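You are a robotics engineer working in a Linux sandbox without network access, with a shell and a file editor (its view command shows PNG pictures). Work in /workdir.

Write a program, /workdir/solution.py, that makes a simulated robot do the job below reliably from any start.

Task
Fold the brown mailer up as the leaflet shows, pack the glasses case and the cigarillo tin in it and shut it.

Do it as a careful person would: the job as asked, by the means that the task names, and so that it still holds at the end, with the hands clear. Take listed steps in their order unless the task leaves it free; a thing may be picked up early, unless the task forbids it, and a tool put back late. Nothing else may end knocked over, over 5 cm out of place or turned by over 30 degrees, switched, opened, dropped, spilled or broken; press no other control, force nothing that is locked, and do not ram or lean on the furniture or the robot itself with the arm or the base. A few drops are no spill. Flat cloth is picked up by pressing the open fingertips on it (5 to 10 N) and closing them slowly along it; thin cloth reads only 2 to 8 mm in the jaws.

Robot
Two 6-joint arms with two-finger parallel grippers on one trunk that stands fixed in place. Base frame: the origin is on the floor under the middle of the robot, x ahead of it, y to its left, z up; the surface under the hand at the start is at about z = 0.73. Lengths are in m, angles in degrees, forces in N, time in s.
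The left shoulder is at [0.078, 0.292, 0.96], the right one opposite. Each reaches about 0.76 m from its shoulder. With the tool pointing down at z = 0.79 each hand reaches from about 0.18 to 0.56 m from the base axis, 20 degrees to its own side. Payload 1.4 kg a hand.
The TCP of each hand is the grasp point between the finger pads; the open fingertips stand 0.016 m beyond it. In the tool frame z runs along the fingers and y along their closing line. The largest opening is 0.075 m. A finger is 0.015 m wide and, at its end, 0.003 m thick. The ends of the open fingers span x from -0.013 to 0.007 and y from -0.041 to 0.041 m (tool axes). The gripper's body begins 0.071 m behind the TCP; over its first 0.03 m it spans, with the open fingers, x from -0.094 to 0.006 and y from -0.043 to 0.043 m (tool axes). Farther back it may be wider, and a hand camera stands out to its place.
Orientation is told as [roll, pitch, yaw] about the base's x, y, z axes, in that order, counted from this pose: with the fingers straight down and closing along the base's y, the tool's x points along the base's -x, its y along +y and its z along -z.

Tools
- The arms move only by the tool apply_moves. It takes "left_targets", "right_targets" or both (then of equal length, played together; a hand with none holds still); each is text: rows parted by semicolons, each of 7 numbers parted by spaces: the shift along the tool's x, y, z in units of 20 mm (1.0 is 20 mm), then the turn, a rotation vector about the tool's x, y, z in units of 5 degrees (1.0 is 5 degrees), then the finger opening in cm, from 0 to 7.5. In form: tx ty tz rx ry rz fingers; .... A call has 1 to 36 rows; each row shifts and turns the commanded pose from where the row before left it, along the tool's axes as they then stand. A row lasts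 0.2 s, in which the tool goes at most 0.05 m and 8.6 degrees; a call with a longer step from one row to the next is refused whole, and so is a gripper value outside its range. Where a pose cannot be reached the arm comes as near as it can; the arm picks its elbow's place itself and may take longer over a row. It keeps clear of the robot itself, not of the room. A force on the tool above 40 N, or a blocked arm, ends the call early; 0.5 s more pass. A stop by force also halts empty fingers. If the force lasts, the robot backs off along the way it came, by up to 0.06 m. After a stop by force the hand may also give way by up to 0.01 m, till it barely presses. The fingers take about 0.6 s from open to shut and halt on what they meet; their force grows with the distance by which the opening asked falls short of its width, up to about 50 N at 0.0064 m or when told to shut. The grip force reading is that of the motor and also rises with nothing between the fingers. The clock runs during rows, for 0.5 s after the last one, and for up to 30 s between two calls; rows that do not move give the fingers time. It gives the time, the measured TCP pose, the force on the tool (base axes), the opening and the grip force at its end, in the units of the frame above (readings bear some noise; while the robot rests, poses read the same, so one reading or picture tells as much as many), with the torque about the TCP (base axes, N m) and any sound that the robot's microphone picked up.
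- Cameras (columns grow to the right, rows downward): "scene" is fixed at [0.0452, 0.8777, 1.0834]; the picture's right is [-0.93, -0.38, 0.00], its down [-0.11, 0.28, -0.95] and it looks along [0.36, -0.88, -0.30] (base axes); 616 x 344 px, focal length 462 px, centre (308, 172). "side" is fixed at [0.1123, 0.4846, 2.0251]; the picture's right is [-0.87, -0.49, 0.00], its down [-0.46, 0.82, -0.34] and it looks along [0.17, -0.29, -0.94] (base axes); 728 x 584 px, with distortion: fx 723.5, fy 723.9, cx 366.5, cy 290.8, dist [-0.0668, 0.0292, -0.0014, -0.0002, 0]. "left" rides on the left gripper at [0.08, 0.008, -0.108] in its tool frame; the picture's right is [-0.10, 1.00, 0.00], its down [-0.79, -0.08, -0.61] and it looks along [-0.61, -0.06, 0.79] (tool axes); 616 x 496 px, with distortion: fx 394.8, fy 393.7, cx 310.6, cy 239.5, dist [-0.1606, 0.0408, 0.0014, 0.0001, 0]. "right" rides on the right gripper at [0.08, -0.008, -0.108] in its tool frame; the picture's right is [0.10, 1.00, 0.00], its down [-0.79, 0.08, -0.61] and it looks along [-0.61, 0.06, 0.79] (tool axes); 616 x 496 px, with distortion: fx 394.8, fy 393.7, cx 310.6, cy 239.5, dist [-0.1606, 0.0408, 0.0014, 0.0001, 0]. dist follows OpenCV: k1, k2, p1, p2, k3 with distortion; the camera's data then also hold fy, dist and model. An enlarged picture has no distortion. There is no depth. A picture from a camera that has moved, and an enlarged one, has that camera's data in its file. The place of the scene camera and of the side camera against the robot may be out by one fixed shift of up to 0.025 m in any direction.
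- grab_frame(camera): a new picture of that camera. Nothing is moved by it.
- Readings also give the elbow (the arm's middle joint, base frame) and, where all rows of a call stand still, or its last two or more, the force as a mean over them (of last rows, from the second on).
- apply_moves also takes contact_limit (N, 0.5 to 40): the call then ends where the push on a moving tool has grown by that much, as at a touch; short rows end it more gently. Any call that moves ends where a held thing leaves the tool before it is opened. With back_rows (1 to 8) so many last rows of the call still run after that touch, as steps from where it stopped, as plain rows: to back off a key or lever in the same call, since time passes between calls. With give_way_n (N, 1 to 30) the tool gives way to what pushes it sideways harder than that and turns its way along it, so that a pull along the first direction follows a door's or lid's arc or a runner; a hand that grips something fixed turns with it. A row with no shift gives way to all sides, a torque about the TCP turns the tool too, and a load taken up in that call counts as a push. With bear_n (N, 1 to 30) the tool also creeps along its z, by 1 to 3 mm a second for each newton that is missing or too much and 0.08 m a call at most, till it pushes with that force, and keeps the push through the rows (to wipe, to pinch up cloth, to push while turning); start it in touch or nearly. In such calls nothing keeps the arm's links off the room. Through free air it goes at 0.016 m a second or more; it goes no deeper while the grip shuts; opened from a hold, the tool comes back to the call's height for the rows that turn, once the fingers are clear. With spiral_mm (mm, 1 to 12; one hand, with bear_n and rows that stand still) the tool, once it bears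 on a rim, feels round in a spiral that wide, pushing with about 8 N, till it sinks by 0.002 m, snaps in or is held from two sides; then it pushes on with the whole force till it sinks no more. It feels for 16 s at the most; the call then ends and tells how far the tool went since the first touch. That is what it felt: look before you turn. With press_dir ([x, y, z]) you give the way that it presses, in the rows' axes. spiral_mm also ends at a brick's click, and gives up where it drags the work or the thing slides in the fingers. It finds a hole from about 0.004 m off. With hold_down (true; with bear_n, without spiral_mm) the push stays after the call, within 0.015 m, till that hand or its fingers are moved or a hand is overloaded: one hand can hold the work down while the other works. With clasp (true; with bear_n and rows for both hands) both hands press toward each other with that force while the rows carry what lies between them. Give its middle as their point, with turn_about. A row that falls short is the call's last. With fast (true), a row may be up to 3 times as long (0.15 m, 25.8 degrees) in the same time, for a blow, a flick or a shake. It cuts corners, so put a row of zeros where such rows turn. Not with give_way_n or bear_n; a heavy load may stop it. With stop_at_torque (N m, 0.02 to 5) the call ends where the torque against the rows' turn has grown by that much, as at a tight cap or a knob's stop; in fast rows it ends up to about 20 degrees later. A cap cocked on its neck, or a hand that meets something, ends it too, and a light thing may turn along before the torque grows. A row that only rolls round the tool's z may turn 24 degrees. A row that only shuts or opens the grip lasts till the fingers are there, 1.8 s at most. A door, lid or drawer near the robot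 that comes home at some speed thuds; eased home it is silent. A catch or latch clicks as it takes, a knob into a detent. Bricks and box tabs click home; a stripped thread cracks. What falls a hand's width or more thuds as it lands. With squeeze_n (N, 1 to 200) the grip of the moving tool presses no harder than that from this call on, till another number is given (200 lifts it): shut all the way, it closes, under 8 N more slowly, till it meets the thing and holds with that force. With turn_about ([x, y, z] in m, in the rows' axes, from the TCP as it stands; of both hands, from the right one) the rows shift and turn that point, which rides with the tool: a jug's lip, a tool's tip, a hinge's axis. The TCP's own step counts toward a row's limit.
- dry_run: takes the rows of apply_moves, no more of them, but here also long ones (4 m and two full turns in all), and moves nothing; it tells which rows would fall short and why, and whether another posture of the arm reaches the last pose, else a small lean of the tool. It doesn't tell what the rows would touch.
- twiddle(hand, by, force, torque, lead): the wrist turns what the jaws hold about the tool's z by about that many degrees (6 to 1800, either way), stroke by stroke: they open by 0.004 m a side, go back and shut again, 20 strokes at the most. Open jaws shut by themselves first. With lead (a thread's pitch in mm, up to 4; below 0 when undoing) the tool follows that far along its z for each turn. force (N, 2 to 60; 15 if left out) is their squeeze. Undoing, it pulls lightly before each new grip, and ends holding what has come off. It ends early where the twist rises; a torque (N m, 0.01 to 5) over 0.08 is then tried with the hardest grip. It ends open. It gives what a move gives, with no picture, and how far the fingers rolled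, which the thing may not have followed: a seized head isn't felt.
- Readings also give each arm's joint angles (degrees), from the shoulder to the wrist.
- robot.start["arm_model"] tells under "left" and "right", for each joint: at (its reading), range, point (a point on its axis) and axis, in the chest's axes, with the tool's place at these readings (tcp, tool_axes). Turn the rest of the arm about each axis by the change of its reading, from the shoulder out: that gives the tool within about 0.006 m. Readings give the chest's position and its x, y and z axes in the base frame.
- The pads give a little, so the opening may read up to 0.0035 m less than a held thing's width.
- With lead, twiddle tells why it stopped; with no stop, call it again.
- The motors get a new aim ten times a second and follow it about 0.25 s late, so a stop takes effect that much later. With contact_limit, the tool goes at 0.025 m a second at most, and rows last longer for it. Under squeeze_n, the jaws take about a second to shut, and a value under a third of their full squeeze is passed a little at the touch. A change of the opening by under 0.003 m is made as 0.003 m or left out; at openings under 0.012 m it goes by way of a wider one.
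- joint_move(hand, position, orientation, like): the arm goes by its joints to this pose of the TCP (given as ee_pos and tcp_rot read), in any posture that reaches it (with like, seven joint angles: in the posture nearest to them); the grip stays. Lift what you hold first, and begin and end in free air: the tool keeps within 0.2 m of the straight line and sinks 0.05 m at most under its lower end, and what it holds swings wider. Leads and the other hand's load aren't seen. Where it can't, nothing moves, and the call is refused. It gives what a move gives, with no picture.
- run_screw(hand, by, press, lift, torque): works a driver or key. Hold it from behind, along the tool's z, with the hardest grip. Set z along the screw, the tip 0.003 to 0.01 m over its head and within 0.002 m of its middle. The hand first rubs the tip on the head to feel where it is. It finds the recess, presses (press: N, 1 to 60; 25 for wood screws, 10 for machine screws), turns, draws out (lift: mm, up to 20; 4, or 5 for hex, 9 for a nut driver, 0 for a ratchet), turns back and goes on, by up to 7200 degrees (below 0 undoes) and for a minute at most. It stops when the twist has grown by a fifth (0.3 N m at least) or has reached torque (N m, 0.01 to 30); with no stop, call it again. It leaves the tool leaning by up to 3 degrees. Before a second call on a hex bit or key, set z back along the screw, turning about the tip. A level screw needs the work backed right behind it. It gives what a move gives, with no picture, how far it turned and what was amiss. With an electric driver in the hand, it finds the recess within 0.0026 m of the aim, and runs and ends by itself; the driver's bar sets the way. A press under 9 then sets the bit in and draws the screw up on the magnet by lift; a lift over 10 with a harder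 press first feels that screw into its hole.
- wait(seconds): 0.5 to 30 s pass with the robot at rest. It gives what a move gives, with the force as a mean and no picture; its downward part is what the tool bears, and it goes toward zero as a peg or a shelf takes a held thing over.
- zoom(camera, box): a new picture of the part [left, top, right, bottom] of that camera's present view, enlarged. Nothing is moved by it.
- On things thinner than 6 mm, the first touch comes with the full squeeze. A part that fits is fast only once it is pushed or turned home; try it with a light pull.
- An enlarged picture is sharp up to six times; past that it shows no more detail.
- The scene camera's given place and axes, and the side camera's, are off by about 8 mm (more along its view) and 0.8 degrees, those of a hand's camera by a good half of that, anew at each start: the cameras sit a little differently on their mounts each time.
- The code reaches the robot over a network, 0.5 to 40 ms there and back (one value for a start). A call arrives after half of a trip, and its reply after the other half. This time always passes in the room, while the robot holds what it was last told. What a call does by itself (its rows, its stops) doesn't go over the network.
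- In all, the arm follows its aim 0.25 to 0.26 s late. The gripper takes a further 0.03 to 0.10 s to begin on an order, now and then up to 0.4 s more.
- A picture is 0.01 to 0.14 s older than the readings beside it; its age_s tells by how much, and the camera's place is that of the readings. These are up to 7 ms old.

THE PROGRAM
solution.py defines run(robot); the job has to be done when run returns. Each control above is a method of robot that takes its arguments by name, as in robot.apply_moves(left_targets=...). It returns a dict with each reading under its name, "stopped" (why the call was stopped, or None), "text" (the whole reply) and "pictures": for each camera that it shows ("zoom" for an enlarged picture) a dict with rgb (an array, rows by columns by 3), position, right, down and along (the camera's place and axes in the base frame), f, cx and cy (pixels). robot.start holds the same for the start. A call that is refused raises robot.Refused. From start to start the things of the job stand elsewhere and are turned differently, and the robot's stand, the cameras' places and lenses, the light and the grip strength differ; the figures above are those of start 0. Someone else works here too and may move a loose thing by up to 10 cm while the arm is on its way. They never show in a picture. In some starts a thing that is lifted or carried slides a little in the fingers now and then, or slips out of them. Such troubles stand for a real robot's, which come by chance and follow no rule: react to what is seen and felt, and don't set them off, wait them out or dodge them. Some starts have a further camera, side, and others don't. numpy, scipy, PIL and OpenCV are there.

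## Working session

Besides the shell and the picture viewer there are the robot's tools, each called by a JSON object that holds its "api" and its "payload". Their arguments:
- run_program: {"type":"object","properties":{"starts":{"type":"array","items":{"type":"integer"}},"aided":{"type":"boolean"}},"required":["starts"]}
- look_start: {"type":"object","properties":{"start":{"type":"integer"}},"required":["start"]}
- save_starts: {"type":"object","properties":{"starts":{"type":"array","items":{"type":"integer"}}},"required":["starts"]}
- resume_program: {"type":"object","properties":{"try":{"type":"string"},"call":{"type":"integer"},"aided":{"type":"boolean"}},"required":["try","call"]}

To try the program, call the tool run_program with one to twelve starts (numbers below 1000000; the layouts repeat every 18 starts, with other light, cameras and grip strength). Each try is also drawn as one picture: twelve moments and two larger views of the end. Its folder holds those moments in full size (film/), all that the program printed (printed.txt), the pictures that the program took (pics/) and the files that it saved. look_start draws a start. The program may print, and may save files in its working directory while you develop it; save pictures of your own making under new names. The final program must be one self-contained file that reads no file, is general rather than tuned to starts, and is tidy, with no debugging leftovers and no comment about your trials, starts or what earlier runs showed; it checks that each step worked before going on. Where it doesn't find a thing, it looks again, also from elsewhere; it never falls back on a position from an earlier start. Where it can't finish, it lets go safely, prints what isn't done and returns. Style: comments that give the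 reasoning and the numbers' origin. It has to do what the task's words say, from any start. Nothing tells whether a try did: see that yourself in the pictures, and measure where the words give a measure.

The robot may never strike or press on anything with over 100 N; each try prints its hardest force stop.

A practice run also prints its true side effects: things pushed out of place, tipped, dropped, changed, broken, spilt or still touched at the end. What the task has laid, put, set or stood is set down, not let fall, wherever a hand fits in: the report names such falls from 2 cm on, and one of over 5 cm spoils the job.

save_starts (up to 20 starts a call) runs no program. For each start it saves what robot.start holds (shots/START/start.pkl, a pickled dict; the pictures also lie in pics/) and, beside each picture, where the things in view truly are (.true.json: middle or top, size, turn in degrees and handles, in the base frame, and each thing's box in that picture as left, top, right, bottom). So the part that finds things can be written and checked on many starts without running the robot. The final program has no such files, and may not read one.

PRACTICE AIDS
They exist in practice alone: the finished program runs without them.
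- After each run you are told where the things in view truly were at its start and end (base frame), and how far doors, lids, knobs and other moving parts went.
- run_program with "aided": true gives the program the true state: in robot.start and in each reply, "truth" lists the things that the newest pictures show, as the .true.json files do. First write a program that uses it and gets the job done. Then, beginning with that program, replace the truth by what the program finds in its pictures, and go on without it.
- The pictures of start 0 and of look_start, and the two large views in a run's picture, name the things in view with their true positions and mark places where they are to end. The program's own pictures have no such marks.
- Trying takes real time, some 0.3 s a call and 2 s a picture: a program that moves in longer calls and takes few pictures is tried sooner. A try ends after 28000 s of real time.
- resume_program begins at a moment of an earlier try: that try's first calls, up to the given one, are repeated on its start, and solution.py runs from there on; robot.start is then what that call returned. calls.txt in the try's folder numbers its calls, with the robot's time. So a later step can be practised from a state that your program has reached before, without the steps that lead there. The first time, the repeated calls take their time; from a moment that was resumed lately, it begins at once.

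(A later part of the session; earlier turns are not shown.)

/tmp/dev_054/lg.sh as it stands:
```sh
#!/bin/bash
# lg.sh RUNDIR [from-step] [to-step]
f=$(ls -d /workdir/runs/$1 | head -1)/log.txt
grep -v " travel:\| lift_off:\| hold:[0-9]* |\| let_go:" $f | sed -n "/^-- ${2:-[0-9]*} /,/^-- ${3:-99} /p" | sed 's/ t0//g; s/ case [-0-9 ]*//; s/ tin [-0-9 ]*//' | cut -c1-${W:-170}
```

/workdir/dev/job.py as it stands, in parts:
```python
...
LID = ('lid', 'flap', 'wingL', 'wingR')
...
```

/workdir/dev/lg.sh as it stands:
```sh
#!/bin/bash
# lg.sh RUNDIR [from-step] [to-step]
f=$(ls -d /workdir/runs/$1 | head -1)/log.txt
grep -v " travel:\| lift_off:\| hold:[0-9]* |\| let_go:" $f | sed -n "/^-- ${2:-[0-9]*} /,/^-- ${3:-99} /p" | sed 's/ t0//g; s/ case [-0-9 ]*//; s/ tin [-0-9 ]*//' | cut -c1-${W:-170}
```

{"api": "run_program", "payload": {"starts": [0,1,3,5,8,9,11,17], "aided": true}}

```text
start 0: the program ran to its end; ended at 342 s after 218 calls; force stops 0; side effects: none; picture: runs/057_start0/film.png
truly, at the start (base frame, m): brown mailer middle [0.273, 0.217, 0.731], turned -105.0 degrees; glasses case middle [0.31, -0.233, 0.748], turned -9.0 degrees; brown mailer inside top [0.277, 0.216, 0.733], turned -105.0 degrees; cigarillo tin middle [0.324, -0.147, 0.747], turned -9.0 degrees; brown mailer right inner wall middle [0.219, 0.017, 0.731], turned to 0.0 degrees (shut 90.0, open 0.0); brown mailer right wall top middle [0.229, 0.053, 0.731], turned to 0.0 degrees (shut 90.0, open 0.0); brown mailer right outer wall middle [0.239, 0.089, 0.731], turned to -0.0 degrees (shut 90.0, open 0.0); brown mailer right back ear middle [0.33, 0.076, 0.731], turned to 0.0 degrees (shut 90.0, open 0.0); brown mailer back wall middle [0.363, 0.193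, 0.731], turned to -0.0 degrees (shut 90.0, open 0.0); grey parts board middle [0.317, -0.191, 0.734], turned -9.0 degrees; brown mailer front wall middle [0.184, 0.241, 0.731], turned to 0.0 degrees (shut 90.0, open 0.0); brown mailer right lid wing middle [0.422, 0.06, 0.731], turned to 0.0 degrees (shut 90.0, open 0.0); brown mailer right front ear middle [0.153, 0.124, 0.731], turned to -0.0 degrees (shut 90.0, open 0.0); brown mailer left outer wall middle [0.308, 0.345, 0.731], turned to -0.0 degrees (shut 90.0, open 0.0); brown mailer left back ear middle [0.394, 0.31, 0.731], turned to 0.0 degrees (shut 90.0, open 0.0); brown mailer lid middle [0.451, 0.169, 0.731], turned to -0.0 degrees (shut 90.0, open 0.0)
truly, at the end (base frame, m): brown mailer middle [0.378, 0.171, 0.751], turned -91.0 degrees; glasses case middle [0.31, -0.233, 0.748], turned -9.0 degrees; brown mailer inside top [0.382, 0.171, 0.751], turned -91.0 degrees; cigarillo tin middle [0.324, -0.147, 0.747], turned -9.0 degrees; brown mailer left front ear middle [0.326, 0.293, 0.804], turned to -16.2 degrees (shut 90.0, open 0.0); brown mailer left inner wall middle [0.382, 0.378, 0.751], turned to 0.0 degrees (shut 90.0, open 0.0); grey parts board middle [0.317, -0.191, 0.734], turned -9.0 degrees; brown mailer left wall top middle [0.382, 0.341, 0.751], turned to -0.0 degrees (shut 90.0, open 0.0); brown mailer left outer wall middle [0.381, 0.304, 0.751], turned to 0.0 degrees (shut 90.0, open 0.0); brown mailer front wall middle [0.331, 0.172, 0.803], turned to 86.0 degrees (shut 90.0, open 0.0); brown mailer left back ear middle [0.468, 0.265, 0.758], turned to 87.6 degrees (shut 90.0, open 0.0); brown mailer right inner wall middle [0.374, -0.035, 0.751], turned to -0.0 degrees (shut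 90.0, open 0.0); brown mailer right wall top middle [0.375, 0.001, 0.751], turned to -0.0 degrees (shut 90.0, open 0.0); brown mailer right front ear middle [0.32, 0.052, 0.804], turned to -18.8 degrees (shut 90.0, open 0.0); brown mailer right outer wall middle [0.375, 0.039, 0.751], turned to 0.0 degrees (shut 90.0, open 0.0); brown mailer left lid wing middle [0.562, 0.28, 0.732], turned to 0.0 degrees (shut 90.0, open 0.0)
truly, parts that move: brown mailer right inner wall turns from 90 (shut) to 0 (open) degrees: 0 at the start, 0 to 0 on the way, -0 at the end; brown mailer right wall top turns from 90 (shut) to 0 (open) degrees: 0 at the start, 0 to 0 on the way, -0 at the end; brown mailer right outer wall turns from 90 (shut) to 0 (open) degrees: -0 at the start, -0 to 0.3 on the way, 0 at the end; brown mailer right back ear turns from 90 (shut) to 0 (open) degrees: 0 at the start, 0 to 155 on the way, 87.6 at the end; brown mailer back wall turns from 90 (shut) to 0 (open) degrees: -0 at the start, -0.3 to 57 on the way, 19.1 at the end; brown mailer front wall turns from 90 (shut) to 0 (open) degrees: 0 at the start, 0 to 149.8 on the way, 86 at the end; brown mailer right lid wing turns from 90 (shut) to 0 (open) degrees: 0 at the start, 0 to 0 on the way, 0 at the end; brown mailer right front ear turns from 90 (shut) to 0 (open) degrees: -0 at the start, -39.3 to 0.3 on the way, -18.8 at the end
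236.6 #164 TROUBLE the mailer is not where it was
264.5 #184 TROUBLE the mailer is not to be seen
293.0 #200 TROUBLE the mailer is not to be seen
Not done: fold the left front ear (the mailer is not to be seen).
END 342 s

start 1: the program ran to its end; ended at 205 s after 148 calls; force stops 0; side effects: none; picture: runs/057_start1/film.png
truly, at the start (base frame, m): brown mailer middle [0.31, 0.297, 0.731], turned -62.0 degrees; glasses case middle [0.345, -0.119, 0.748], turned 66.0 degrees; brown mailer inside top [0.313, 0.299, 0.733], turned -62.0 degrees; cigarillo tin middle [0.265, -0.083, 0.747], turned 66.0 degrees; brown mailer back wall middle [0.392, 0.341, 0.731], turned to -0.0 degrees (shut 90.0, open 0.0); brown mailer right front ear middle [0.287, 0.146, 0.731], turned to -0.0 degrees (shut 90.0, open 0.0); brown mailer left back ear middle [0.333, 0.447, 0.731], turned to 0.0 degrees (shut 90.0, open 0.0); brown mailer left outer wall middle [0.247, 0.413, 0.731], turned to -0.0 degrees (shut 90.0, open 0.0); brown mailer lid middle [0.472, 0.384, 0.731], turned to -0.0 degrees (shut 90.0, open 0.0); grey parts board middle [0.306, -0.101, 0.734], turned 66.0 degrees; brown mailer right back ear middle [0.448, 0.233, 0.731], turned to 0.0 degrees (shut 90.0, open 0.0); brown mailer front wall middle [0.228, 0.253, 0.731], turned to 0.0 degrees (shut 90.0, open 0.0); brown mailer left lid wing middle [0.419, 0.483, 0.731], turned to 0.0 degrees (shut 90.0, open 0.0); brown mailer right inner wall middle [0.408, 0.115, 0.731], turned to 0.0 degrees (shut 90.0, open 0.0); brown mailer left wall top middle [0.229, 0.446, 0.731], turned to 0.0 degrees (shut 90.0, open 0.0); brown mailer right outer wall middle [0.373, 0.18, 0.731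], turned to -0.0 degrees (shut 90.0, open 0.0)
truly, at the end (base frame, m): brown mailer middle [0.398, 0.248, 0.732], turned -89.0 degrees; glasses case middle [0.345, -0.119, 0.748], turned 66.0 degrees; brown mailer inside top [0.402, 0.248, 0.733], turned -89.0 degrees; cigarillo tin middle [0.265, -0.083, 0.747], turned 66.0 degrees; brown mailer left front ear middle [0.304, 0.367, 0.732], turned to 0.0 degrees (shut 90.0, open 0.0); brown mailer left wall top middle [0.395, 0.418, 0.731], turned to 0.0 degrees (shut 90.0, open 0.0); brown mailer left inner wall middle [0.394, 0.455, 0.732], turned to 0.0 degrees (shut 90.0, open 0.0); brown mailer left outer wall middle [0.395, 0.38, 0.732], turned to -0.0 degrees (shut 90.0, open 0.0); brown mailer left back ear middle [0.476, 0.346, 0.768], turned to 85.8 degrees (shut 90.0, open 0.0); grey parts board middle [0.306, -0.101, 0.734], turned 66.0 degrees; brown mailer front wall middle [0.305, 0.246, 0.732], turned to 0.0 degrees (shut 90.0, open 0.0); brown mailer left lid wing middle [0.572, 0.364, 0.777], turned to 0.0 degrees (shut 90.0, open 0.0); brown mailer back wall middle [0.489, 0.25, 0.744], turned to 21.6 degrees (shut 90.0, open 0.0); brown mailer lid middle [0.574, 0.251, 0.777], turned to -0.5 degrees (shut 90.0, open 0.0); brown mailer right back ear middle [0.479, 0.154, 0.768], turned to 88.8 degrees (shut 90.0, open 0.0); brown mailer right front ear middle [0.309, 0.125, 0.732], turned to 0.3 degrees (shut 90.0, open 0.0)
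truly, parts that move: brown mailer back wall turns from 90 (shut) to 0 (open) degrees: -0 at the start, -0.2 to 65.2 on the way, 21.6 at the end; brown mailer right front ear turns from 90 (shut) to 0 (open) degrees: -0 at the start, -0 to 0.3 on the way, 0.3 at the end; brown mailer left back ear turns from 90 (shut) to 0 (open) degrees: 0 at the start, 0 to 151.8 on the way, 85.8 at the end; brown mailer left outer wall turns from 90 (shut) to 0 (open) degrees: -0 at the start, -0 to -0 on the way, -0 at the end; brown mailer lid turns from 90 (shut) to 0 (open) degrees: -0 at the start, -0.5 to 0.1 on the way, -0.5 at the end; brown mailer right back ear turns from 90 (shut) to 0 (open) degrees: 0 at the start, 0 to 157.1 on the way, 88.8 at the end; brown mailer front wall turns from 90 (shut) to 0 (open) degrees: 0 at the start, 0 to 0 on the way, 0 at the end; brown mailer left lid wing turns from 90 (shut) to 0 (open) degrees: 0 at the start, 0 to 0 on the way, 0 at the end
182.2 #131 TROUBLE there is no room for both arms
185.2 #136 TROUBLE there is no room for both arms
191.2 #141 TROUBLE there is no room for both arms
Not done: raise the front wall (there is no room for both arms).
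END 204 s

start 3: the program crashed; ended at 507 s after 334 calls; force stops 0; side effects: none; picture: runs/057_start3/film.png
truly, at the start (base frame, m): brown mailer middle [0.435, 0.188, 0.731], turned -98.0 degrees; glasses case middle [0.507, -0.205, 0.748], turned 166.0 degrees; brown mailer inside top [0.439, 0.188, 0.733], turned -98.0 degrees; cigarillo tin middle [0.485, -0.29, 0.747], turned 166.0 degrees; brown mailer left front ear middle [0.362, 0.322, 0.731], turned to -0.0 degrees (shut 90.0, open 0.0); brown mailer left inner wall middle [0.465, 0.393, 0.731], turned to 0.0 degrees (shut 90.0, open 0.0); brown mailer left wall top middle [0.46, 0.356, 0.731], turned to 0.0 degrees (shut 90.0, open 0.0); brown mailer left outer wall middle [0.454, 0.319, 0.731], turned to -0.0 degrees (shut 90.0, open 0.0); grey parts board middle [0.496, -0.247, 0.734], turned 166.0 degrees; brown mailer front wall middle [0.343, 0.202, 0.731], turned to 0.0 degrees (shut 90.0, open 0.0); brown mailer left back ear middle [0.543, 0.295, 0.731], turned to 0.0 degrees (shut 90.0, open 0.0)
truly, at the end (base frame, m): brown mailer middle [0.384, 0.179, 0.731], turned -87.0 degrees; glasses case middle [0.378, 0.181, 0.743], turned -86.0 degrees; brown mailer inside top [0.388, 0.18, 0.733], turned -87.0 degrees; cigarillo tin middle [0.485, -0.29, 0.747], turned 166.0 degrees; brown mailer right wall top middle [0.39, 0.084, 0.8], turned to 83.3 degrees (shut 90.0, open 0.0); brown mailer lid middle [0.447, 0.183, 0.857], turned to -1.1 degrees (shut 90.0, open 0.0); brown mailer front wall middle [0.325, 0.176, 0.765], turned to 89.1 degrees (shut 90.0, open 0.0); brown mailer right inner wall middle [0.389, 0.088, 0.767], turned to 96.1 degrees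 (shut 90.0, open 0.0); brown mailer right front ear middle [0.357, 0.083, 0.765], turned to 89.5 degrees (shut 90.0, open 0.0); brown mailer right outer wall middle [0.39, 0.081, 0.766], turned to 89.6 degrees (shut 90.0, open 0.0); brown mailer right lid wing middle [0.453, 0.071, 0.857], turned to 0.0 degrees (shut 90.0, open 0.0); brown mailer right back ear middle [0.423, 0.086, 0.765], turned to 89.5 degrees (shut 90.0, open 0.0); brown mailer back wall middle [0.444, 0.183, 0.766], turned to 89.0 degrees (shut 90.0, open 0.0); brown mailer tuck flap middle [0.45, 0.183, 0.945], turned to -0.4 degrees (shut 90.0, open 0.0); brown mailer left wall top middle [0.379, 0.274, 0.8], turned to 90.0 degrees (shut 90.0, open 0.0); brown mailer left inner wall middle [0.379, 0.271, 0.766], turned to 89.4 degrees (shut 90.0, open 0.0)
truly, parts that move: brown mailer left front ear turns from 90 (shut) to 0 (open) degrees: -0 at the start, -20.3 to 152.4 on the way, 89.5 at the end; brown mailer left inner wall turns from 90 (shut) to 0 (open) degrees: 0 at the start, 0 to 110.7 on the way, 89.4 at the end; brown mailer left wall top turns from 90 (shut) to 0 (open) degrees: 0 at the start, 0 to 98.6 on the way, 90 at the end; brown mailer left outer wall turns from 90 (shut) to 0 (open) degrees: -0 at the start, -0 to 90 on the way, 89.6 at the end; brown mailer front wall turns from 90 (shut) to 0 (open) degrees: 0 at the start, 0 to 145.8 on the way, 89.1 at the end; brown mailer left back ear turns from 90 (shut) to 0 (open) degrees: 0 at the start, 0 to 156.8 on the way, 89.5 at the end; brown mailer right inner wall turns from 90 (shut) to 0 (open) degrees: 0 at the start, 0 to 108.8 on the way, 96.1 at the end; brown mailer right wall top turns from 90 (shut) to 0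 (open) degrees: 0 at the start, 0 to 95.9 on the way, 83.3 at the end
Traceback (most recent call last):
  File "solution.py", line 2039, in run
    job.attempt(*todo[0]); todo.pop(0)
    ~~~~~~~~~~~^^^^^^^^^^
  File "solution.py", line 2020, in attempt
    pickle.dump(dict(n=r.n, T=r.T, world={k: v for k, v in vars(self.world).items() if k != 'kin'}, kin={h: vars(k) for h, k in self.world.kin.items()}, scene=vars(self.scene),
    ~~~~~~~~~~~^^^^^^^^^^^^^^^^^^^^^^^^^^^^^^^^^^^^^^^^^^^^^^^^^^^^^^^^^^^^^^^^^^^^^^^^^^^^^^^^^^^^^^^^^^^^^^^^^^^^^^^^^^^^^^^^^^^^^^^^^^^^^^^^^^^^^^^^^^^^^^^^^^^^^^^^^^^^^^^^^
_pickle.PicklingError: Can't pickle <class '<run_path>.Way'>: import of module '<run_path>' failed

start 5: the program ran to its end; ended at 611 s after 389 calls; force stops 4, the hardest at 80 N; side effects: none; picture: runs/057_start5/film.png
truly, at the start (base frame, m): brown mailer middle [0.439, 0.089, 0.731], turned -53.0 degrees; glasses case middle [0.565, -0.232, 0.748], turned 145.0 degrees; brown mailer inside top [0.442, 0.091, 0.733], turned -53.0 degrees; cigarillo tin middle [0.514, -0.304, 0.747], turned 145.0 degrees; brown mailer left front ear middle [0.293, 0.131, 0.731], turned to -0.0 degrees (shut 90.0, open 0.0); brown mailer front wall middle [0.365, 0.033, 0.731], turned to 0.0 degrees (shut 90.0, open 0.0); brown mailer left outer wall middle [0.359, 0.195, 0.731], turned to -0.0 degrees (shut 90.0, open 0.0); brown mailer left wall top middle [0.337, 0.224, 0.731], turned to -0.0 degrees (shut 90.0, open 0.0); brown mailer left inner wall middle [0.315, 0.254, 0.731], turned to -0.0 degrees (shut 90.0, open 0.0); brown mailer right front ear middle [0.439, -0.063, 0.731], turned to -0.0 degrees (shut 90.0, open 0.0); brown mailer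 left back ear middle [0.439, 0.241, 0.731], turned to 0.0 degrees (shut 90.0, open 0.0); brown mailer back wall middle [0.514, 0.145, 0.731], turned to -0.0 degrees (shut 90.0, open 0.0); brown mailer right outer wall middle [0.519, -0.017, 0.731], turned to -0.0 degrees (shut 90.0, open 0.0); brown mailer right wall top middle [0.541, -0.047, 0.731], turned to 0.0 degrees (shut 90.0, open 0.0); brown mailer right back ear middle [0.585, 0.047, 0.731], turned to 0.0 degrees (shut 90.0, open 0.0); brown mailer left lid wing middle [0.519, 0.289, 0.731], turned to 0.0 degrees (shut 90.0, open 0.0)
truly, at the end (base frame, m): brown mailer middle [0.377, 0.137, 0.731], turned -86.0 degrees; glasses case middle [0.565, -0.232, 0.748], turned 145.0 degrees; brown mailer inside top [0.381, 0.137, 0.733], turned -86.0 degrees; cigarillo tin middle [0.514, -0.304, 0.747], turned 145.0 degrees; brown mailer left lid wing middle [0.429, 0.253, 0.857], turned to 0.2 degrees (shut 90.0, open 0.0); brown mailer left wall top middle [0.371, 0.232, 0.799], turned to 91.6 degrees (shut 90.0, open 0.0); brown mailer left front ear middle [0.338, 0.23, 0.764], turned to 89.5 degrees (shut 90.0, open 0.0); brown mailer left outer wall middle [0.37, 0.235, 0.766], turned to 89.6 degrees (shut 90.0, open 0.0); brown mailer left inner wall middle [0.371, 0.228, 0.766], turned to 87.8 degrees (shut 90.0, open 0.0); brown mailer left back ear middle [0.403, 0.234, 0.764], turned to 89.5 degrees (shut 90.0, open 0.0); brown mailer tuck flap middle [0.437, 0.141, 0.945], turned to 0.0 degrees (shut 90.0, open 0.0); brown mailer lid middle [0.436, 0.141, 0.857], turned to -0.2 degrees (shut 90.0, open 0.0); brown mailer right lid wing middle [0.444, 0.029, 0.857], turned to 0.1 degrees (shut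 90.0, open 0.0); grey parts board middle [0.54, -0.267, 0.734], turned 145.0 degrees; brown mailer right wall top middle [0.383, 0.042, 0.8], turned to 87.3 degrees (shut 90.0, open 0.0); brown mailer front wall middle [0.318, 0.133, 0.765], turned to 89.5 degrees (shut 90.0, open 0.0)
truly, parts that move: brown mailer left front ear turns from 90 (shut) to 0 (open) degrees: -0 at the start, -24.3 to 152.3 on the way, 89.5 at the end; brown mailer front wall turns from 90 (shut) to 0 (open) degrees: 0 at the start, 0 to 147.5 on the way, 89.5 at the end; brown mailer left outer wall turns from 90 (shut) to 0 (open) degrees: -0 at the start, -0 to 90 on the way, 89.6 at the end; brown mailer left wall top turns from 90 (shut) to 0 (open) degrees: -0 at the start, -0 to 95.1 on the way, 91.6 at the end; brown mailer left inner wall turns from 90 (shut) to 0 (open) degrees: -0 at the start, -0 to 106.1 on the way, 87.8 at the end; brown mailer right front ear turns from 90 (shut) to 0 (open) degrees: -0 at the start, -29.4 to 152.8 on the way, 89.5 at the end; brown mailer left back ear turns from 90 (shut) to 0 (open) degrees: 0 at the start, 0 to 155.2 on the way, 89.5 at the end; brown mailer back wall turns from 90 (shut) to 0 (open) degrees: -0 at the start, -0.4 to 91.2 on the way, 89.7 at the end
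471.3 #302 TROUBLE stopped in row 4 (left hand): the force on the tool passed its limit at 44 N (the readings
502.9 #323 TROUBLE stopped in row 2 (left hand): the force on the tool passed its limit at 68 N (the readings
564.8 #362 TROUBLE stopped in row 2 (left hand): the force on the tool passed its limit at 80 N (the readings
Not done: roll the left side (stopped in row 1 (left hand): the force on the tool passed its limit at 61 N (the readings are from after the stop); the commanded pose is now the measured one).
END 611 s

start 8: the program crashed; ended at 498 s after 336 calls; force stops 0; side effects: none; picture: runs/057_start8/film.png
truly, at the start (base frame, m): brown mailer middle [0.428, 0.015, 0.731], turned -116.0 degrees; glasses case middle [0.537, -0.331, 0.748], turned 76.0 degrees; brown mailer inside top [0.431, 0.013, 0.733], turned -116.0 degrees; cigarillo tin middle [0.452, -0.31, 0.747], turned 76.0 degrees; brown mailer right inner wall middle [0.337, -0.171, 0.731], turned to 0.0 degrees (shut 90.0, open 0.0); brown mailer right wall top middle [0.353, -0.138, 0.731], turned to 0.0 degrees (shut 90.0, open 0.0); grey parts board middle [0.496, -0.321, 0.734], turned 76.0 degrees; brown mailer right outer wall middle [0.369, -0.104, 0.731], turned to -0.0 degrees (shut 90.0, open 0.0); brown mailer right back ear middle [0.457, -0.135, 0.731], turned to 0.0 degrees (shut 90.0, open 0.0); brown mailer left front ear middle [0.399, 0.164, 0.731], turned to -0.0 degrees (shut 90.0, open 0.0); brown mailer left inner wall middle [0.518, 0.2, 0.731], turned to 0.0 degrees (shut 90.0, open 0.0); brown mailer right front ear middle [0.292, -0.054, 0.731], turned to -0.0 degrees (shut 90.0, open 0.0); brown mailer left wall top middle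 [0.502, 0.167, 0.731], turned to 0.0 degrees (shut 90.0, open 0.0); brown mailer right lid wing middle [0.544, -0.167, 0.731], turned to 0.0 degrees (shut 90.0, open 0.0); brown mailer left outer wall middle [0.486, 0.134, 0.731], turned to -0.0 degrees (shut 90.0, open 0.0); yellow napkin middle [0.587, 0.742, 0.753], its own corners [[0.574, 0.752, 0.737], [0.623, 0.677, 0.735], [0.592, 0.706, 0.776], [0.6, 0.794, 0.735]], 15% lying open
truly, at the end (base frame, m): brown mailer middle [0.379, 0.17, 0.731], turned -87.0 degrees; glasses case middle [0.375, 0.175, 0.743], turned 93.0 degrees; brown mailer inside top [0.383, 0.17, 0.733], turned -87.0 degrees; cigarillo tin middle [0.452, -0.31, 0.747], turned 76.0 degrees; brown mailer right wall top middle [0.384, 0.075, 0.8], turned to 82.9 degrees (shut 90.0, open 0.0); brown mailer lid middle [0.441, 0.173, 0.857], turned to -1.0 degrees (shut 90.0, open 0.0); brown mailer front wall middle [0.32, 0.167, 0.765], turned to 89.2 degrees (shut 90.0, open 0.0); brown mailer right inner wall middle [0.384, 0.078, 0.767], turned to 96.5 degrees (shut 90.0, open 0.0); brown mailer right front ear middle [0.351, 0.073, 0.765], turned to 89.5 degrees (shut 90.0, open 0.0); brown mailer right outer wall middle [0.385, 0.071, 0.766], turned to 89.6 degrees (shut 90.0, open 0.0); brown mailer right lid wing middle [0.447, 0.061, 0.857], turned to 0.0 degrees (shut 90.0, open 0.0); brown mailer back wall middle [0.439, 0.173, 0.766], turned to 89.1 degrees (shut 90.0, open 0.0); brown mailer right back ear middle [0.418, 0.076, 0.765], turned to 89.5 degrees (shut 90.0, open 0.0); brown mailer tuck flap middle [0.444, 0.173, 0.945], turned to -0.4 degrees (shut 90.0, open 0.0); brown mailer left wall top middle [0.374, 0.265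, 0.8], turned to 90.1 degrees (shut 90.0, open 0.0); brown mailer left inner wall middle [0.375, 0.261, 0.766], turned to 89.3 degrees (shut 90.0, open 0.0)
truly, parts that move: brown mailer right inner wall turns from 90 (shut) to 0 (open) degrees: 0 at the start, 0 to 109.1 on the way, 96.5 at the end; brown mailer right wall top turns from 90 (shut) to 0 (open) degrees: 0 at the start, 0 to 94.9 on the way, 82.9 at the end; brown mailer right outer wall turns from 90 (shut) to 0 (open) degrees: -0 at the start, -0 to 90.4 on the way, 89.6 at the end; brown mailer right back ear turns from 90 (shut) to 0 (open) degrees: 0 at the start, 0 to 154.9 on the way, 89.5 at the end; brown mailer left front ear turns from 90 (shut) to 0 (open) degrees: -0 at the start, -20.2 to 152.2 on the way, 89.5 at the end; brown mailer left inner wall turns from 90 (shut) to 0 (open) degrees: 0 at the start, -0.1 to 108.7 on the way, 89.3 at the end; brown mailer right front ear turns from 90 (shut) to 0 (open) degrees: -0 at the start, -25.9 to 153 on the way, 89.5 at the end; brown mailer left wall top turns from 90 (shut) to 0 (open) degrees: 0 at the start, -0.1 to 97.4 on the way, 90.1 at the end
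Traceback (most recent call last):
  File "solution.py", line 2039, in run
    job.attempt(*todo[0]); todo.pop(0)
    ~~~~~~~~~~~^^^^^^^^^^
  File "solution.py", line 2020, in attempt
    pickle.dump(dict(n=r.n, T=r.T, world={k: v for k, v in vars(self.world).items() if k != 'kin'}, kin={h: vars(k) for h, k in self.world.kin.items()}, scene=vars(self.scene),
    ~~~~~~~~~~~^^^^^^^^^^^^^^^^^^^^^^^^^^^^^^^^^^^^^^^^^^^^^^^^^^^^^^^^^^^^^^^^^^^^^^^^^^^^^^^^^^^^^^^^^^^^^^^^^^^^^^^^^^^^^^^^^^^^^^^^^^^^^^^^^^^^^^^^^^^^^^^^^^^^^^^^^^^^^^^^^
_pickle.PicklingError: Can't pickle <class '<run_path>.Way'>: import of module '<run_path>' failed

start 9: the program ran to its end; ended at 338 s after 231 calls; force stops 0; side effects: none; picture: runs/057_start9/film.png
truly, at the start (base frame, m): brown mailer middle [0.404, 0.283, 0.731], turned -102.0 degrees; glasses case middle [0.397, -0.123, 0.748], turned -107.0 degrees; brown mailer inside top [0.408, 0.282, 0.733], turned -102.0 degrees; cigarillo tin middle [0.481, -0.149, 0.747], turned -107.0 degrees; brown mailer front wall middle [0.313, 0.302, 0.731], turned to 0.0 degrees (shut 90.0, open 0.0); brown mailer right front ear middle [0.289, 0.184, 0.731], turned to -0.0 degrees (shut 90.0, open 0.0); brown mailer right outer wall middle [0.376, 0.153, 0.731], turned to -0.0 degrees (shut 90.0, open 0.0); brown mailer right wall top middle [0.368, 0.117, 0.731], turned to 0.0 degrees (shut 90.0, open 0.0); brown mailer left front ear middle [0.34, 0.421, 0.731], turned to -0.0 degrees (shut 90.0, open 0.0); brown mailer right inner wall middle [0.36, 0.081, 0.731], turned to 0.0 degrees (shut 90.0, open 0.0); brown mailer back wall middle [0.495, 0.263, 0.731], turned to -0.0 degrees (shut 90.0, open 0.0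); brown mailer left outer wall middle [0.432, 0.412, 0.731], turned to -0.0 degrees (shut 90.0, open 0.0); brown mailer right back ear middle [0.468, 0.145, 0.731], turned to 0.0 degrees (shut 90.0, open 0.0); brown mailer left wall top middle [0.44, 0.449, 0.731], turned to 0.0 degrees (shut 90.0, open 0.0); brown mailer left back ear middle [0.519, 0.382, 0.731], turned to 0.0 degrees (shut 90.0, open 0.0); brown mailer left inner wall middle [0.448, 0.485, 0.731], turned to 0.0 degrees (shut 90.0, open 0.0)
truly, at the end (base frame, m): brown mailer middle [0.386, 0.242, 0.732], turned -92.0 degrees; glasses case middle [0.397, -0.123, 0.748], turned -107.0 degrees; brown mailer inside top [0.39, 0.242, 0.733], turned -92.0 degrees; cigarillo tin middle [0.481, -0.149, 0.747], turned -107.0 degrees; brown mailer left inner wall middle [0.392, 0.418, 0.797], turned to 3.8 degrees (shut 90.0, open 0.0); brown mailer left front ear middle [0.342, 0.341, 0.772], turned to 84.9 degrees (shut 90.0, open 0.0); brown mailer left wall top middle [0.391, 0.404, 0.763], turned to 39.2 degrees (shut 90.0, open 0.0); brown mailer left outer wall middle [0.39, 0.371, 0.746], turned to 24.8 degrees (shut 90.0, open 0.0); brown mailer front wall middle [0.314, 0.244, 0.763], turned to 67.4 degrees (shut 90.0, open 0.0); brown mailer left back ear middle [0.481, 0.335, 0.758], turned to 88.4 degrees (shut 90.0, open 0.0); grey parts board middle [0.438, -0.135, 0.734], turned -107.0 degrees; brown mailer back wall middle [0.479, 0.239, 0.732], turned to -0.0 degrees (shut 90.0, open 0.0); brown mailer right front ear middle [0.307, 0.124, 0.76], turned to -9.4 degrees (shut 90.0, open 0.0); brown mailer left lid wing middle [0.574, 0.348, 0.732], turned to 0.2 degrees (shut 90.0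, open 0.0); brown mailer right inner wall middle [0.379, 0.036, 0.732], turned to 0.0 degrees (shut 90.0, open 0.0); brown mailer right back ear middle [0.475, 0.144, 0.758], turned to 89.5 degrees (shut 90.0, open 0.0)
truly, parts that move: brown mailer front wall turns from 90 (shut) to 0 (open) degrees: 0 at the start, 0 to 145.7 on the way, 67.4 at the end; brown mailer right front ear turns from 90 (shut) to 0 (open) degrees: -0 at the start, -25.5 to 0.6 on the way, -9.4 at the end; brown mailer right outer wall turns from 90 (shut) to 0 (open) degrees: -0 at the start, -0 to 0.5 on the way, 0 at the end; brown mailer right wall top turns from 90 (shut) to 0 (open) degrees: 0 at the start, 0 to 0.1 on the way, 0.1 at the end; brown mailer left front ear turns from 90 (shut) to 0 (open) degrees: -0 at the start, -20.2 to 151.9 on the way, 84.9 at the end; brown mailer right inner wall turns from 90 (shut) to 0 (open) degrees: 0 at the start, 0 to 0 on the way, 0 at the end; brown mailer back wall turns from 90 (shut) to 0 (open) degrees: -0 at the start, -0.2 to 0.2 on the way, -0 at the end; brown mailer left outer wall turns from 90 (shut) to 0 (open) degrees: -0 at the start, -0 to 51.6 on the way, 24.8 at the end
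275.8 #184 TROUBLE the right arm cannot reach [0.4 0.1 0.8]
295.9 #201 TROUBLE the right arm cannot reach [0.4 0.1 0.8]
316.4 #218 TROUBLE the right arm cannot reach [0.4 0.1 0.8]
Not done: fold the right front ear (there is no room for both arms).
END 338 s

start 11: the program ran to its end; ended at 565 s after 341 calls; force stops 1, the hardest at 72 N; side effects: none; picture: runs/057_start11/film.png
truly, at the start (base frame, m): brown mailer middle [0.306, 0.027, 0.731], turned -104.0 degrees; glasses case middle [0.404, -0.417, 0.748], turned -29.0 degrees; brown mailer inside top [0.31, 0.026, 0.733], turned -104.0 degrees; cigarillo tin middle [0.446, -0.34, 0.747], turned -29.0 degrees; grey parts board middle [0.424, -0.38, 0.734], turned -29.0 degrees; brown mailer front wall middle [0.216, 0.049, 0.731], turned to 0.0 degrees (shut 90.0, open 0.0); brown mailer back wall middle [0.397, 0.005, 0.731], turned to -0.0 degrees (shut 90.0, open 0.0); brown mailer right inner wall middle [0.258, -0.174, 0.731], turned to 0.0 degrees (shut 90.0, open 0.0); brown mailer left outer wall middle [0.338, 0.156, 0.731], turned to -0.0 degrees (shut 90.0, open 0.0); brown mailer left front ear middle [0.246, 0.166, 0.731], turned to -0.0 degrees (shut 90.0, open 0.0); brown mailer right outer wall middle [0.275, -0.102, 0.731], turned to -0.0 degrees (shut 90.0, open 0.0); brown mailer right front ear middle [0.189, -0.069, 0.731], turned to -0.0 degrees (shut 90.0, open 0.0); brown mailer right back ear middle [0.367, -0.113, 0.731], turned to 0.0 degrees (shut 90.0, open 0.0); brown mailer right wall top middle [0.266, -0.138, 0.731], turned to 0.0 degrees (shut 90.0, open 0.0); brown mailer left wall top middle [0.347, 0.192, 0.731], turned to 0.0 degrees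 (shut 90.0, open 0.0); brown mailer left back ear middle [0.424, 0.123, 0.731], turned to 0.0 degrees (shut 90.0, open 0.0)
truly, at the end (base frame, m): brown mailer middle [0.339, -0.021, 0.77], turned -70.0 degrees; glasses case middle [0.404, -0.417, 0.748], turned -29.0 degrees; cigarillo tin middle [0.446, -0.34, 0.747], turned -29.0 degrees; brown mailer right front ear middle [0.367, -0.114, 0.818], turned to 84.9 degrees (shut 90.0, open 0.0); brown mailer right wall top middle [0.421, -0.141, 0.813], turned to 42.4 degrees (shut 90.0, open 0.0); brown mailer right inner wall middle [0.422, -0.109, 0.827], turned to 58.2 degrees (shut 90.0, open 0.0); brown mailer right outer wall middle [0.396, -0.128, 0.79], turned to 51.0 degrees (shut 90.0, open 0.0); brown mailer front wall middle [0.315, -0.03, 0.835], turned to 85.9 degrees (shut 90.0, open 0.0); grey parts board middle [0.424, -0.38, 0.734], turned -29.0 degrees; brown mailer left inner wall middle [0.315, 0.161, 0.817], turned to 3.7 degrees (shut 90.0, open 0.0); brown mailer right back ear middle [0.446, -0.09, 0.757], turned to 76.4 degrees (shut 90.0, open 0.0); brown mailer left wall top middle [0.301, 0.138, 0.792], turned to 37.6 degrees (shut 90.0, open 0.0); brown mailer left front ear middle [0.301, 0.069, 0.818], turned to 83.8 degrees (shut 90.0, open 0.0); brown mailer back wall middle [0.413, 0.006, 0.732], turned to 40.3 degrees (shut 90.0, open 0.0); brown mailer left outer wall middle [0.303, 0.104, 0.78], turned to 22.5 degrees (shut 90.0, open 0.0); brown mailer right lid wing middle [0.538, -0.069, 0.732], turned to 1.3 degrees (shut 90.0, open 0.0)
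truly, parts that move: brown mailer front wall turns from 90 (shut) to 0 (open) degrees: 0 at the start, 0 to 149.9 on the way, 85.9 at the end; brown mailer back wall turns from 90 (shut) to 0 (open) degrees: -0 at the start, -0 to 81.3 on the way, 40.3 at the end; brown mailer right inner wall turns from 90 (shut) to 0 (open) degrees: 0 at the start, 0 to 122.5 on the way, 58.2 at the end; brown mailer left outer wall turns from 90 (shut) to 0 (open) degrees: -0 at the start, -0 to 48.9 on the way, 22.5 at the end; brown mailer left front ear turns from 90 (shut) to 0 (open) degrees: -0 at the start, -36.2 to 152 on the way, 83.8 at the end; brown mailer right outer wall turns from 90 (shut) to 0 (open) degrees: -0 at the start, -0 to 90.5 on the way, 51 at the end; brown mailer right front ear turns from 90 (shut) to 0 (open) degrees: -0 at the start, -39.9 to 151.8 on the way, 84.9 at the end; brown mailer right back ear turns from 90 (shut) to 0 (open) degrees: 0 at the start, 0 to 152.8 on the way, 76.4 at the end
443.6 #296 TROUBLE stopped in row 2 (right hand): the force on the tool passed its limit at 72 N (the reading
449.7 #303 TROUBLE the mailer is not where it was
499.0 #323 TROUBLE the mailer is not to be seen
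Not done: raise the back wall and roll the right side (the mailer is not to be seen).
END 565 s

start 17: the program ran to its end; ended at 281 s after 211 calls; force stops 0; side effects: none; picture: runs/057_start17/film.png
truly, at the start (base frame, m): brown mailer middle [0.463, 0.17, 0.731], turned -124.0 degrees; glasses case middle [0.438, -0.151, 0.748], turned -149.0 degrees; brown mailer inside top [0.466, 0.168, 0.733], turned -124.0 degrees; cigarillo tin middle [0.483, -0.226, 0.747], turned -149.0 degrees; brown mailer front wall middle [0.385, 0.221, 0.731], turned to 0.0 degrees (shut 90.0, open 0.0); brown mailer right front ear middle [0.319, 0.12, 0.731], turned to -0.0 degrees (shut 90.0, open 0.0); brown mailer right outer wall middle [0.389, 0.06, 0.731], turned to -0.0 degrees (shut 90.0, open 0.0); brown mailer right wall top middle [0.369, 0.029, 0.731], turned to 0.0 degrees (shut 90.0, open 0.0); brown mailer left front ear middle [0.453, 0.322, 0.731], turned to -0.0 degrees (shut 90.0, open 0.0); brown mailer right inner wall middle [0.348, -0.002, 0.731], turned to 0.0 degrees (shut 90.0, open 0.0); brown mailer back wall middle [0.54, 0.119, 0.731], turned to -0.0 degrees (shut 90.0, open 0.0); brown mailer left outer wall middle [0.536, 0.281, 0.731], turned to -0.0 degrees (shut 90.0, open 0.0); brown mailer right back ear middle [0.472, 0.018, 0.731], turned to 0.0 degrees (shut 90.0, open 0.0); brown mailer left wall top middle [0.557, 0.312, 0.731], turned to 0.0 degrees (shut 90.0, open 0.0); brown mailer left back ear middle [0.606, 0.22, 0.731], turned to 0.0 degrees (shut 90.0, open 0.0); brown mailer left inner wall middle [0.577, 0.342, 0.731], turned to 0.0 degrees (shut 90.0, open 0.0)
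truly, at the end (base frame, m): brown mailer middle [0.437, 0.205, 0.732], turned -88.0 degrees; glasses case middle [0.438, -0.151, 0.748], turned -149.0 degrees; brown mailer inside top [0.441, 0.205, 0.733], turned -88.0 degrees; cigarillo tin middle [0.483, -0.226, 0.747], turned -149.0 degrees; brown mailer left front ear middle [0.342, 0.324, 0.732], turned to 0.0 degrees (shut 90.0, open 0.0); brown mailer left inner wall middle [0.431, 0.411, 0.732], turned to -0.1 degrees (shut 90.0, open 0.0); brown mailer left wall top middle [0.432, 0.375, 0.732], turned to -0.1 degrees (shut 90.0, open 0.0); brown mailer left outer wall middle [0.433, 0.337, 0.732], turned to 0.1 degrees (shut 90.0, open 0.0); grey parts board middle [0.46, -0.188, 0.734], turned -149.0 degrees; brown mailer front wall middle [0.345, 0.202, 0.732], turned to 0.0 degrees (shut 90.0, open 0.0); brown mailer left back ear middle [0.526, 0.303, 0.758], turned to 88.9 degrees (shut 90.0, open 0.0); brown mailer right inner wall middle [0.443, -0.002, 0.732], turned to -0.0 degrees (shut 90.0, open 0.0); brown mailer back wall middle [0.53, 0.208, 0.731], turned to 0.0 degrees (shut 90.0, open 0.0); brown mailer right wall top middle [0.442, 0.035, 0.732], turned to -0.0 degrees (shut 90.0, open 0.0); brown mailer left lid wing middle [0.619, 0.322, 0.732], turned to 0.0 degrees (shut 90.0, open 0.0); brown mailer right front ear middle [0.349, 0.081, 0.732], turned to 0.4 degrees (shut 90.0, open 0.0)
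truly, parts that move: brown mailer front wall turns from 90 (shut) to 0 (open) degrees: 0 at the start, 0 to 0 on the way, 0 at the end; brown mailer right front ear turns from 90 (shut) to 0 (open) degrees: -0 at the start, -0 to 0.5 on the way, 0.4 at the end; brown mailer right outer wall turns from 90 (shut) to 0 (open) degrees: -0 at the start, -0 to 0.2 on the way, 0 at the end; brown mailer right wall top turns from 90 (shut) to 0 (open) degrees: 0 at the start, 0 to 0 on the way, -0 at the end; brown mailer left front ear turns from 90 (shut) to 0 (open) degrees: -0 at the start, -0 to -0 on the way, 0 at the end; brown mailer right inner wall turns from 90 (shut) to 0 (open) degrees: 0 at the start, 0 to 0 on the way, -0 at the end; brown mailer back wall turns from 90 (shut) to 0 (open) degrees: -0 at the start, -0.4 to -0 on the way, 0 at the end; brown mailer left outer wall turns from 90 (shut) to 0 (open) degrees: -0 at the start, -0 to 0.1 on the way, 0.1 at the end
169.4 #122 TROUBLE the panel did not come up
199.3 #148 TROUBLE the panel did not come up
230.1 #176 TROUBLE the panel did not come up
Not done: raise the front wall (the panel did not come up).
END 281 s
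```

```bash
cd /workdir
W=175 dev/lg.sh 057_start5 13 14 | cut -c1-175 | head -48
```

```text
-- 13 roll the left side #289
   hold right [ -7. -48.   5.] [  4. -25.  27.]
450.2 #293 hold:1238 0.4s LOOK m0.91 box [ 0.9 -1.   0.1] front+3 topL+3 
   option (15, 40)
457.9 #298 roll:1567 0.7s LOOK m0.81 box [-0.1  0.3 -0.2] front+4 topL+4 
466.5 #299 roll:1568 | fearL=90 outerL=90 topL=95 innerL=67 bearL=90 box 385 177 6 | l [13 85 25] e[-16 -2 -8] g25 F[-8 1 13]
468.5 #300 roll:1571 | topL=74 innerL=106 back=88 box 388 177 5 | l [18 93 25] e[-14 -2 -7] g9 F[-2 1 0]
   SOUND ['click', 'click']
470.0 #301 roll:1575 | topL=90 innerL=90 | l [21 93 21] e[-11 -2 3] g10 F[-17 1 32]
   STOP stopped in row 4 (left hand): the force on the tool passed its limit at 44 N (the readings are from after the stop); the commanded pose is now the mea
471.3 #302 roll:1575 | back=89 | l [21 93 21] e[0 0 0] g10 F[-5 1 9]
471.3 #302 TROUBLE stopped in row 4 (left hand): the force on the tool passed its limit at 44 N (the readings
   best 0.04
   best 0.04
477.7 #309 recover:1871 7.5s LOOK m0.94 box [ 0.3 -0.2 -0.2] fearL-4 front+3 topL+7 bearL-3 
   hold right [ -7. -48.   5.] [  4. -25.  27.]
488.6 #313 hold:1238 0.4s LOOK m0.95 box [ 0.4 -0.5 -0.1] fearL-4 front+3 topL+7 bearL-4 
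   option (15, 40)
494.3 #318 roll:1567 0.4s LOOK m0.92 box [1.2 1.8 0.4] fearL-4 front+3 topL+7 bearL-4 
497.1 #319 roll:1568 |  | l [23 100 24] e[-8 5 -8] g30 F[0 0 1]
499.0 #320 roll:1571 |  box 385 156 10 | l [26 94 25] e[-6 0 -7] g9 F[2 -3 -1]
500.6 #321 roll:1575 |  box 386 157 9 | l [30 94 26] e[-2 -1 8] g9 F[-13 2 22]
502.1 #322 roll:1575 |  | l [30 94 26] e[-1 -1 8] g9 F[-15 2 29]
   STOP stopped in row 2 (left hand): the force on the tool passed its limit at 68 N (the readings are from after the stop); the commanded pose is now the mea
502.9 #323 roll:1571 | topL=92 innerL=87 | l [29 93 23] e[0 0 0] g16 F[-3 0 5]
502.9 #323 TROUBLE stopped in row 2 (left hand): the force on the tool passed its limit at 68 N (the readings
   best 0.04
   best 0.04
509.4 #330 recover:1871 8.2s LOOK m0.92 box [0.9 0.1 0.3] fearL-4 front+3 topL+12 bearL-4 
   best (0, -90)
527.3 #335 drag:1311 0.4s LOOK m0.89 box [ 0.5 -0.8  0.1] fearL-5 front+3 topL+12 bearL-4 
529.1 #336 drag:1312 |  | l [-64 33 43] e[-5 3 -3] g40 F[1 1 2]
530.5 #337 drag:1313 | front=90 box 380 138 12 | l [-61 32 42] e[-2 2 -4] g2 F[-1 -1 3]
532.8 #338 drag:1315 |  box 376 169 1 t1 | l [-51 74 43] e[-6 2 -3] g2 F[3 -2 -1]
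   best 0.05
538.5 #347 drag:1319 0.4s LOOK m0.95 box [ 0.6 -2.  -0.7] fearL-5 topL+12 bearL-4 
   hold right [ -8. -47.   5.] [  2. -22.  58.]
549.4 #352 hold:1238 0.4s LOOK m0.93 box [ 0.5 -0.9 -0.6] fearL-4 topL+11 bearL-4 
   option (15, 40)
556.1 #357 roll:1567 0.4s LOOK m0.89 box [-0.1  0.7 -0.4] fearL-4 topL+11 bearL-4 
559.0 #358 roll:1568 |  | l [25 99 27] e[-6 4 -4] g30 F[0 0 2]
561.0 #359 roll:1571 | innerL=88 box 382 167 0 | l [26 95 26] e[-6 0 -6] g9 F[3 -1 0]
562.5 #360 roll:1575 |  box 384 167 -1 | l [30 95 27] e[-1 0 9] g9 F[-11 0 19]
564.0 #361 roll:1575 |  | l [31 95 27] e[-1 1 9] g9 F[-14 1 27]
   STOP stopped in row 2 (left hand): the force on the tool passed its limit at 80 N (the readings are from after the stop); the commanded pose is now the mea
564.8 #362 roll:1571 | innerL=87 | l [28 94 23] e[0 0 0] g16 F[-3 0 5]
564.8 #362 TROUBLE stopped in row 2 (left hand): the force on the tool passed its limit at 80 N (the readings
   best 0.04
```

```bash
cd /workdir; W=165 dev/lg.sh 057_start17 6 7 | head -22; W=165 dev/lg.sh 057_start9 9 10 | head -14
```

```text
-- 6 raise the front wall #100
   hold right [28.  3.  6.] [ -0. -45.  90.]
150.4 #106 hold:1238 0.4s LOOK m0.90 box [-0.9 -0.5 -0.2]  
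   option (26, 30, 7, 5)
159.1 #109 raise_edge:1358 |  | l [-103 20 13] e[-6 -2 -2] g74 F[-1 1 1]
159.1 #112 raise_edge:1359 0.4s LOOK m0.89 box [-0.9 -0.3 -0.2]  
160.2 #113 raise_edge:1361 |  | l [-102 20 12] e[-6 -1 -3] g74 F[-1 0 1]
163.0 #116 raise_edge:1363 |  | l [-100 21 8] e[-4 0 1] g74 F[-1 1 8]
164.1 #117 raise_edge:1366 |  box 427 198 2 | l [-90 23 9] e[0 1 0] g75 F[-6 2 4]
167.7 #118 raise_edge:1367 |  | l [-15 32 70] e[51 11 10] g74 F[0 1 -2] r [25 1 6] e[-3 -2 0] g0 F[1 -5 22]
169.4 #119 raise_edge:1368 |  | l [-103 22 44] e[-4 0 -4] g74 F[1 1 -2] r [25 0 6] e[-3 -3 0] g0 F[0 -1 21]
169.4 #122 raise_edge:1369 1.1s LOOK m0.88 box [-1.5 -0.  -0.3]  
169.4 #122 TROUBLE the panel did not come up
   best 0.04
   best 0.04
177.7 #129 recover:1871 3.1s LOOK m0.93 box [-1.7 -0.2 -0.4]  
   hold right [28.  3.  6.] [  0. -45.  90.]
183.5 #133 hold:1238 0.4s LOOK m0.90 box [-1.8 -0.1 -0.4]  
   option (26, 30, 7, 5)
189.9 #136 raise_edge:1358 |  | l [-103 21 13] e[-7 -1 -2] g74 F[0 0 1]
189.9 #139 raise_edge:1359 0.4s LOOK m0.88 box [-1.7 -0.  -0.4]  
191.0 #140 raise_edge:1361 |  | l [-102 21 12] e[-6 -1 -3] g74 F[-2 1 1]
-- 9 fold the right front ear #173
   hold left [34. 20.  4.] [-20.  -9.   3.]
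266.5 #178 hold:1238 0.4s LOOK m0.95 box [-1.1  1.2 -0.2]  
   option (30, np.float64(62.74138609073904))
274.0 #183 front_ear:1465 0.4s LOOK m0.89 box [-1.2  1.3 -0.3]  
275.8 #184 front_ear:1467 | front=70 | r [-61 -119 19] e[-1 2 1] g75 F[0 0 2]
275.8 #184 front_ear:1469 |  | r [-61 -119 19] e[-1 2 1] g75 F[0 0 2]
275.8 #184 TROUBLE the right arm cannot reach [0.4 0.1 0.8]
   best 0.04
   best 0.013333333333333332
283.0 #191 recover:1871 2.0s LOOK m0.97 box [-1.5  1.1 -0.2]  
   hold left [34. 20.  4.] [-20.  -9.   3.]
288.0 #195 hold:1238 0.4s LOOK m0.96 box [-1.5  0.9 -0.3]  
   option (30, np.float64(53.36212850181921))
```

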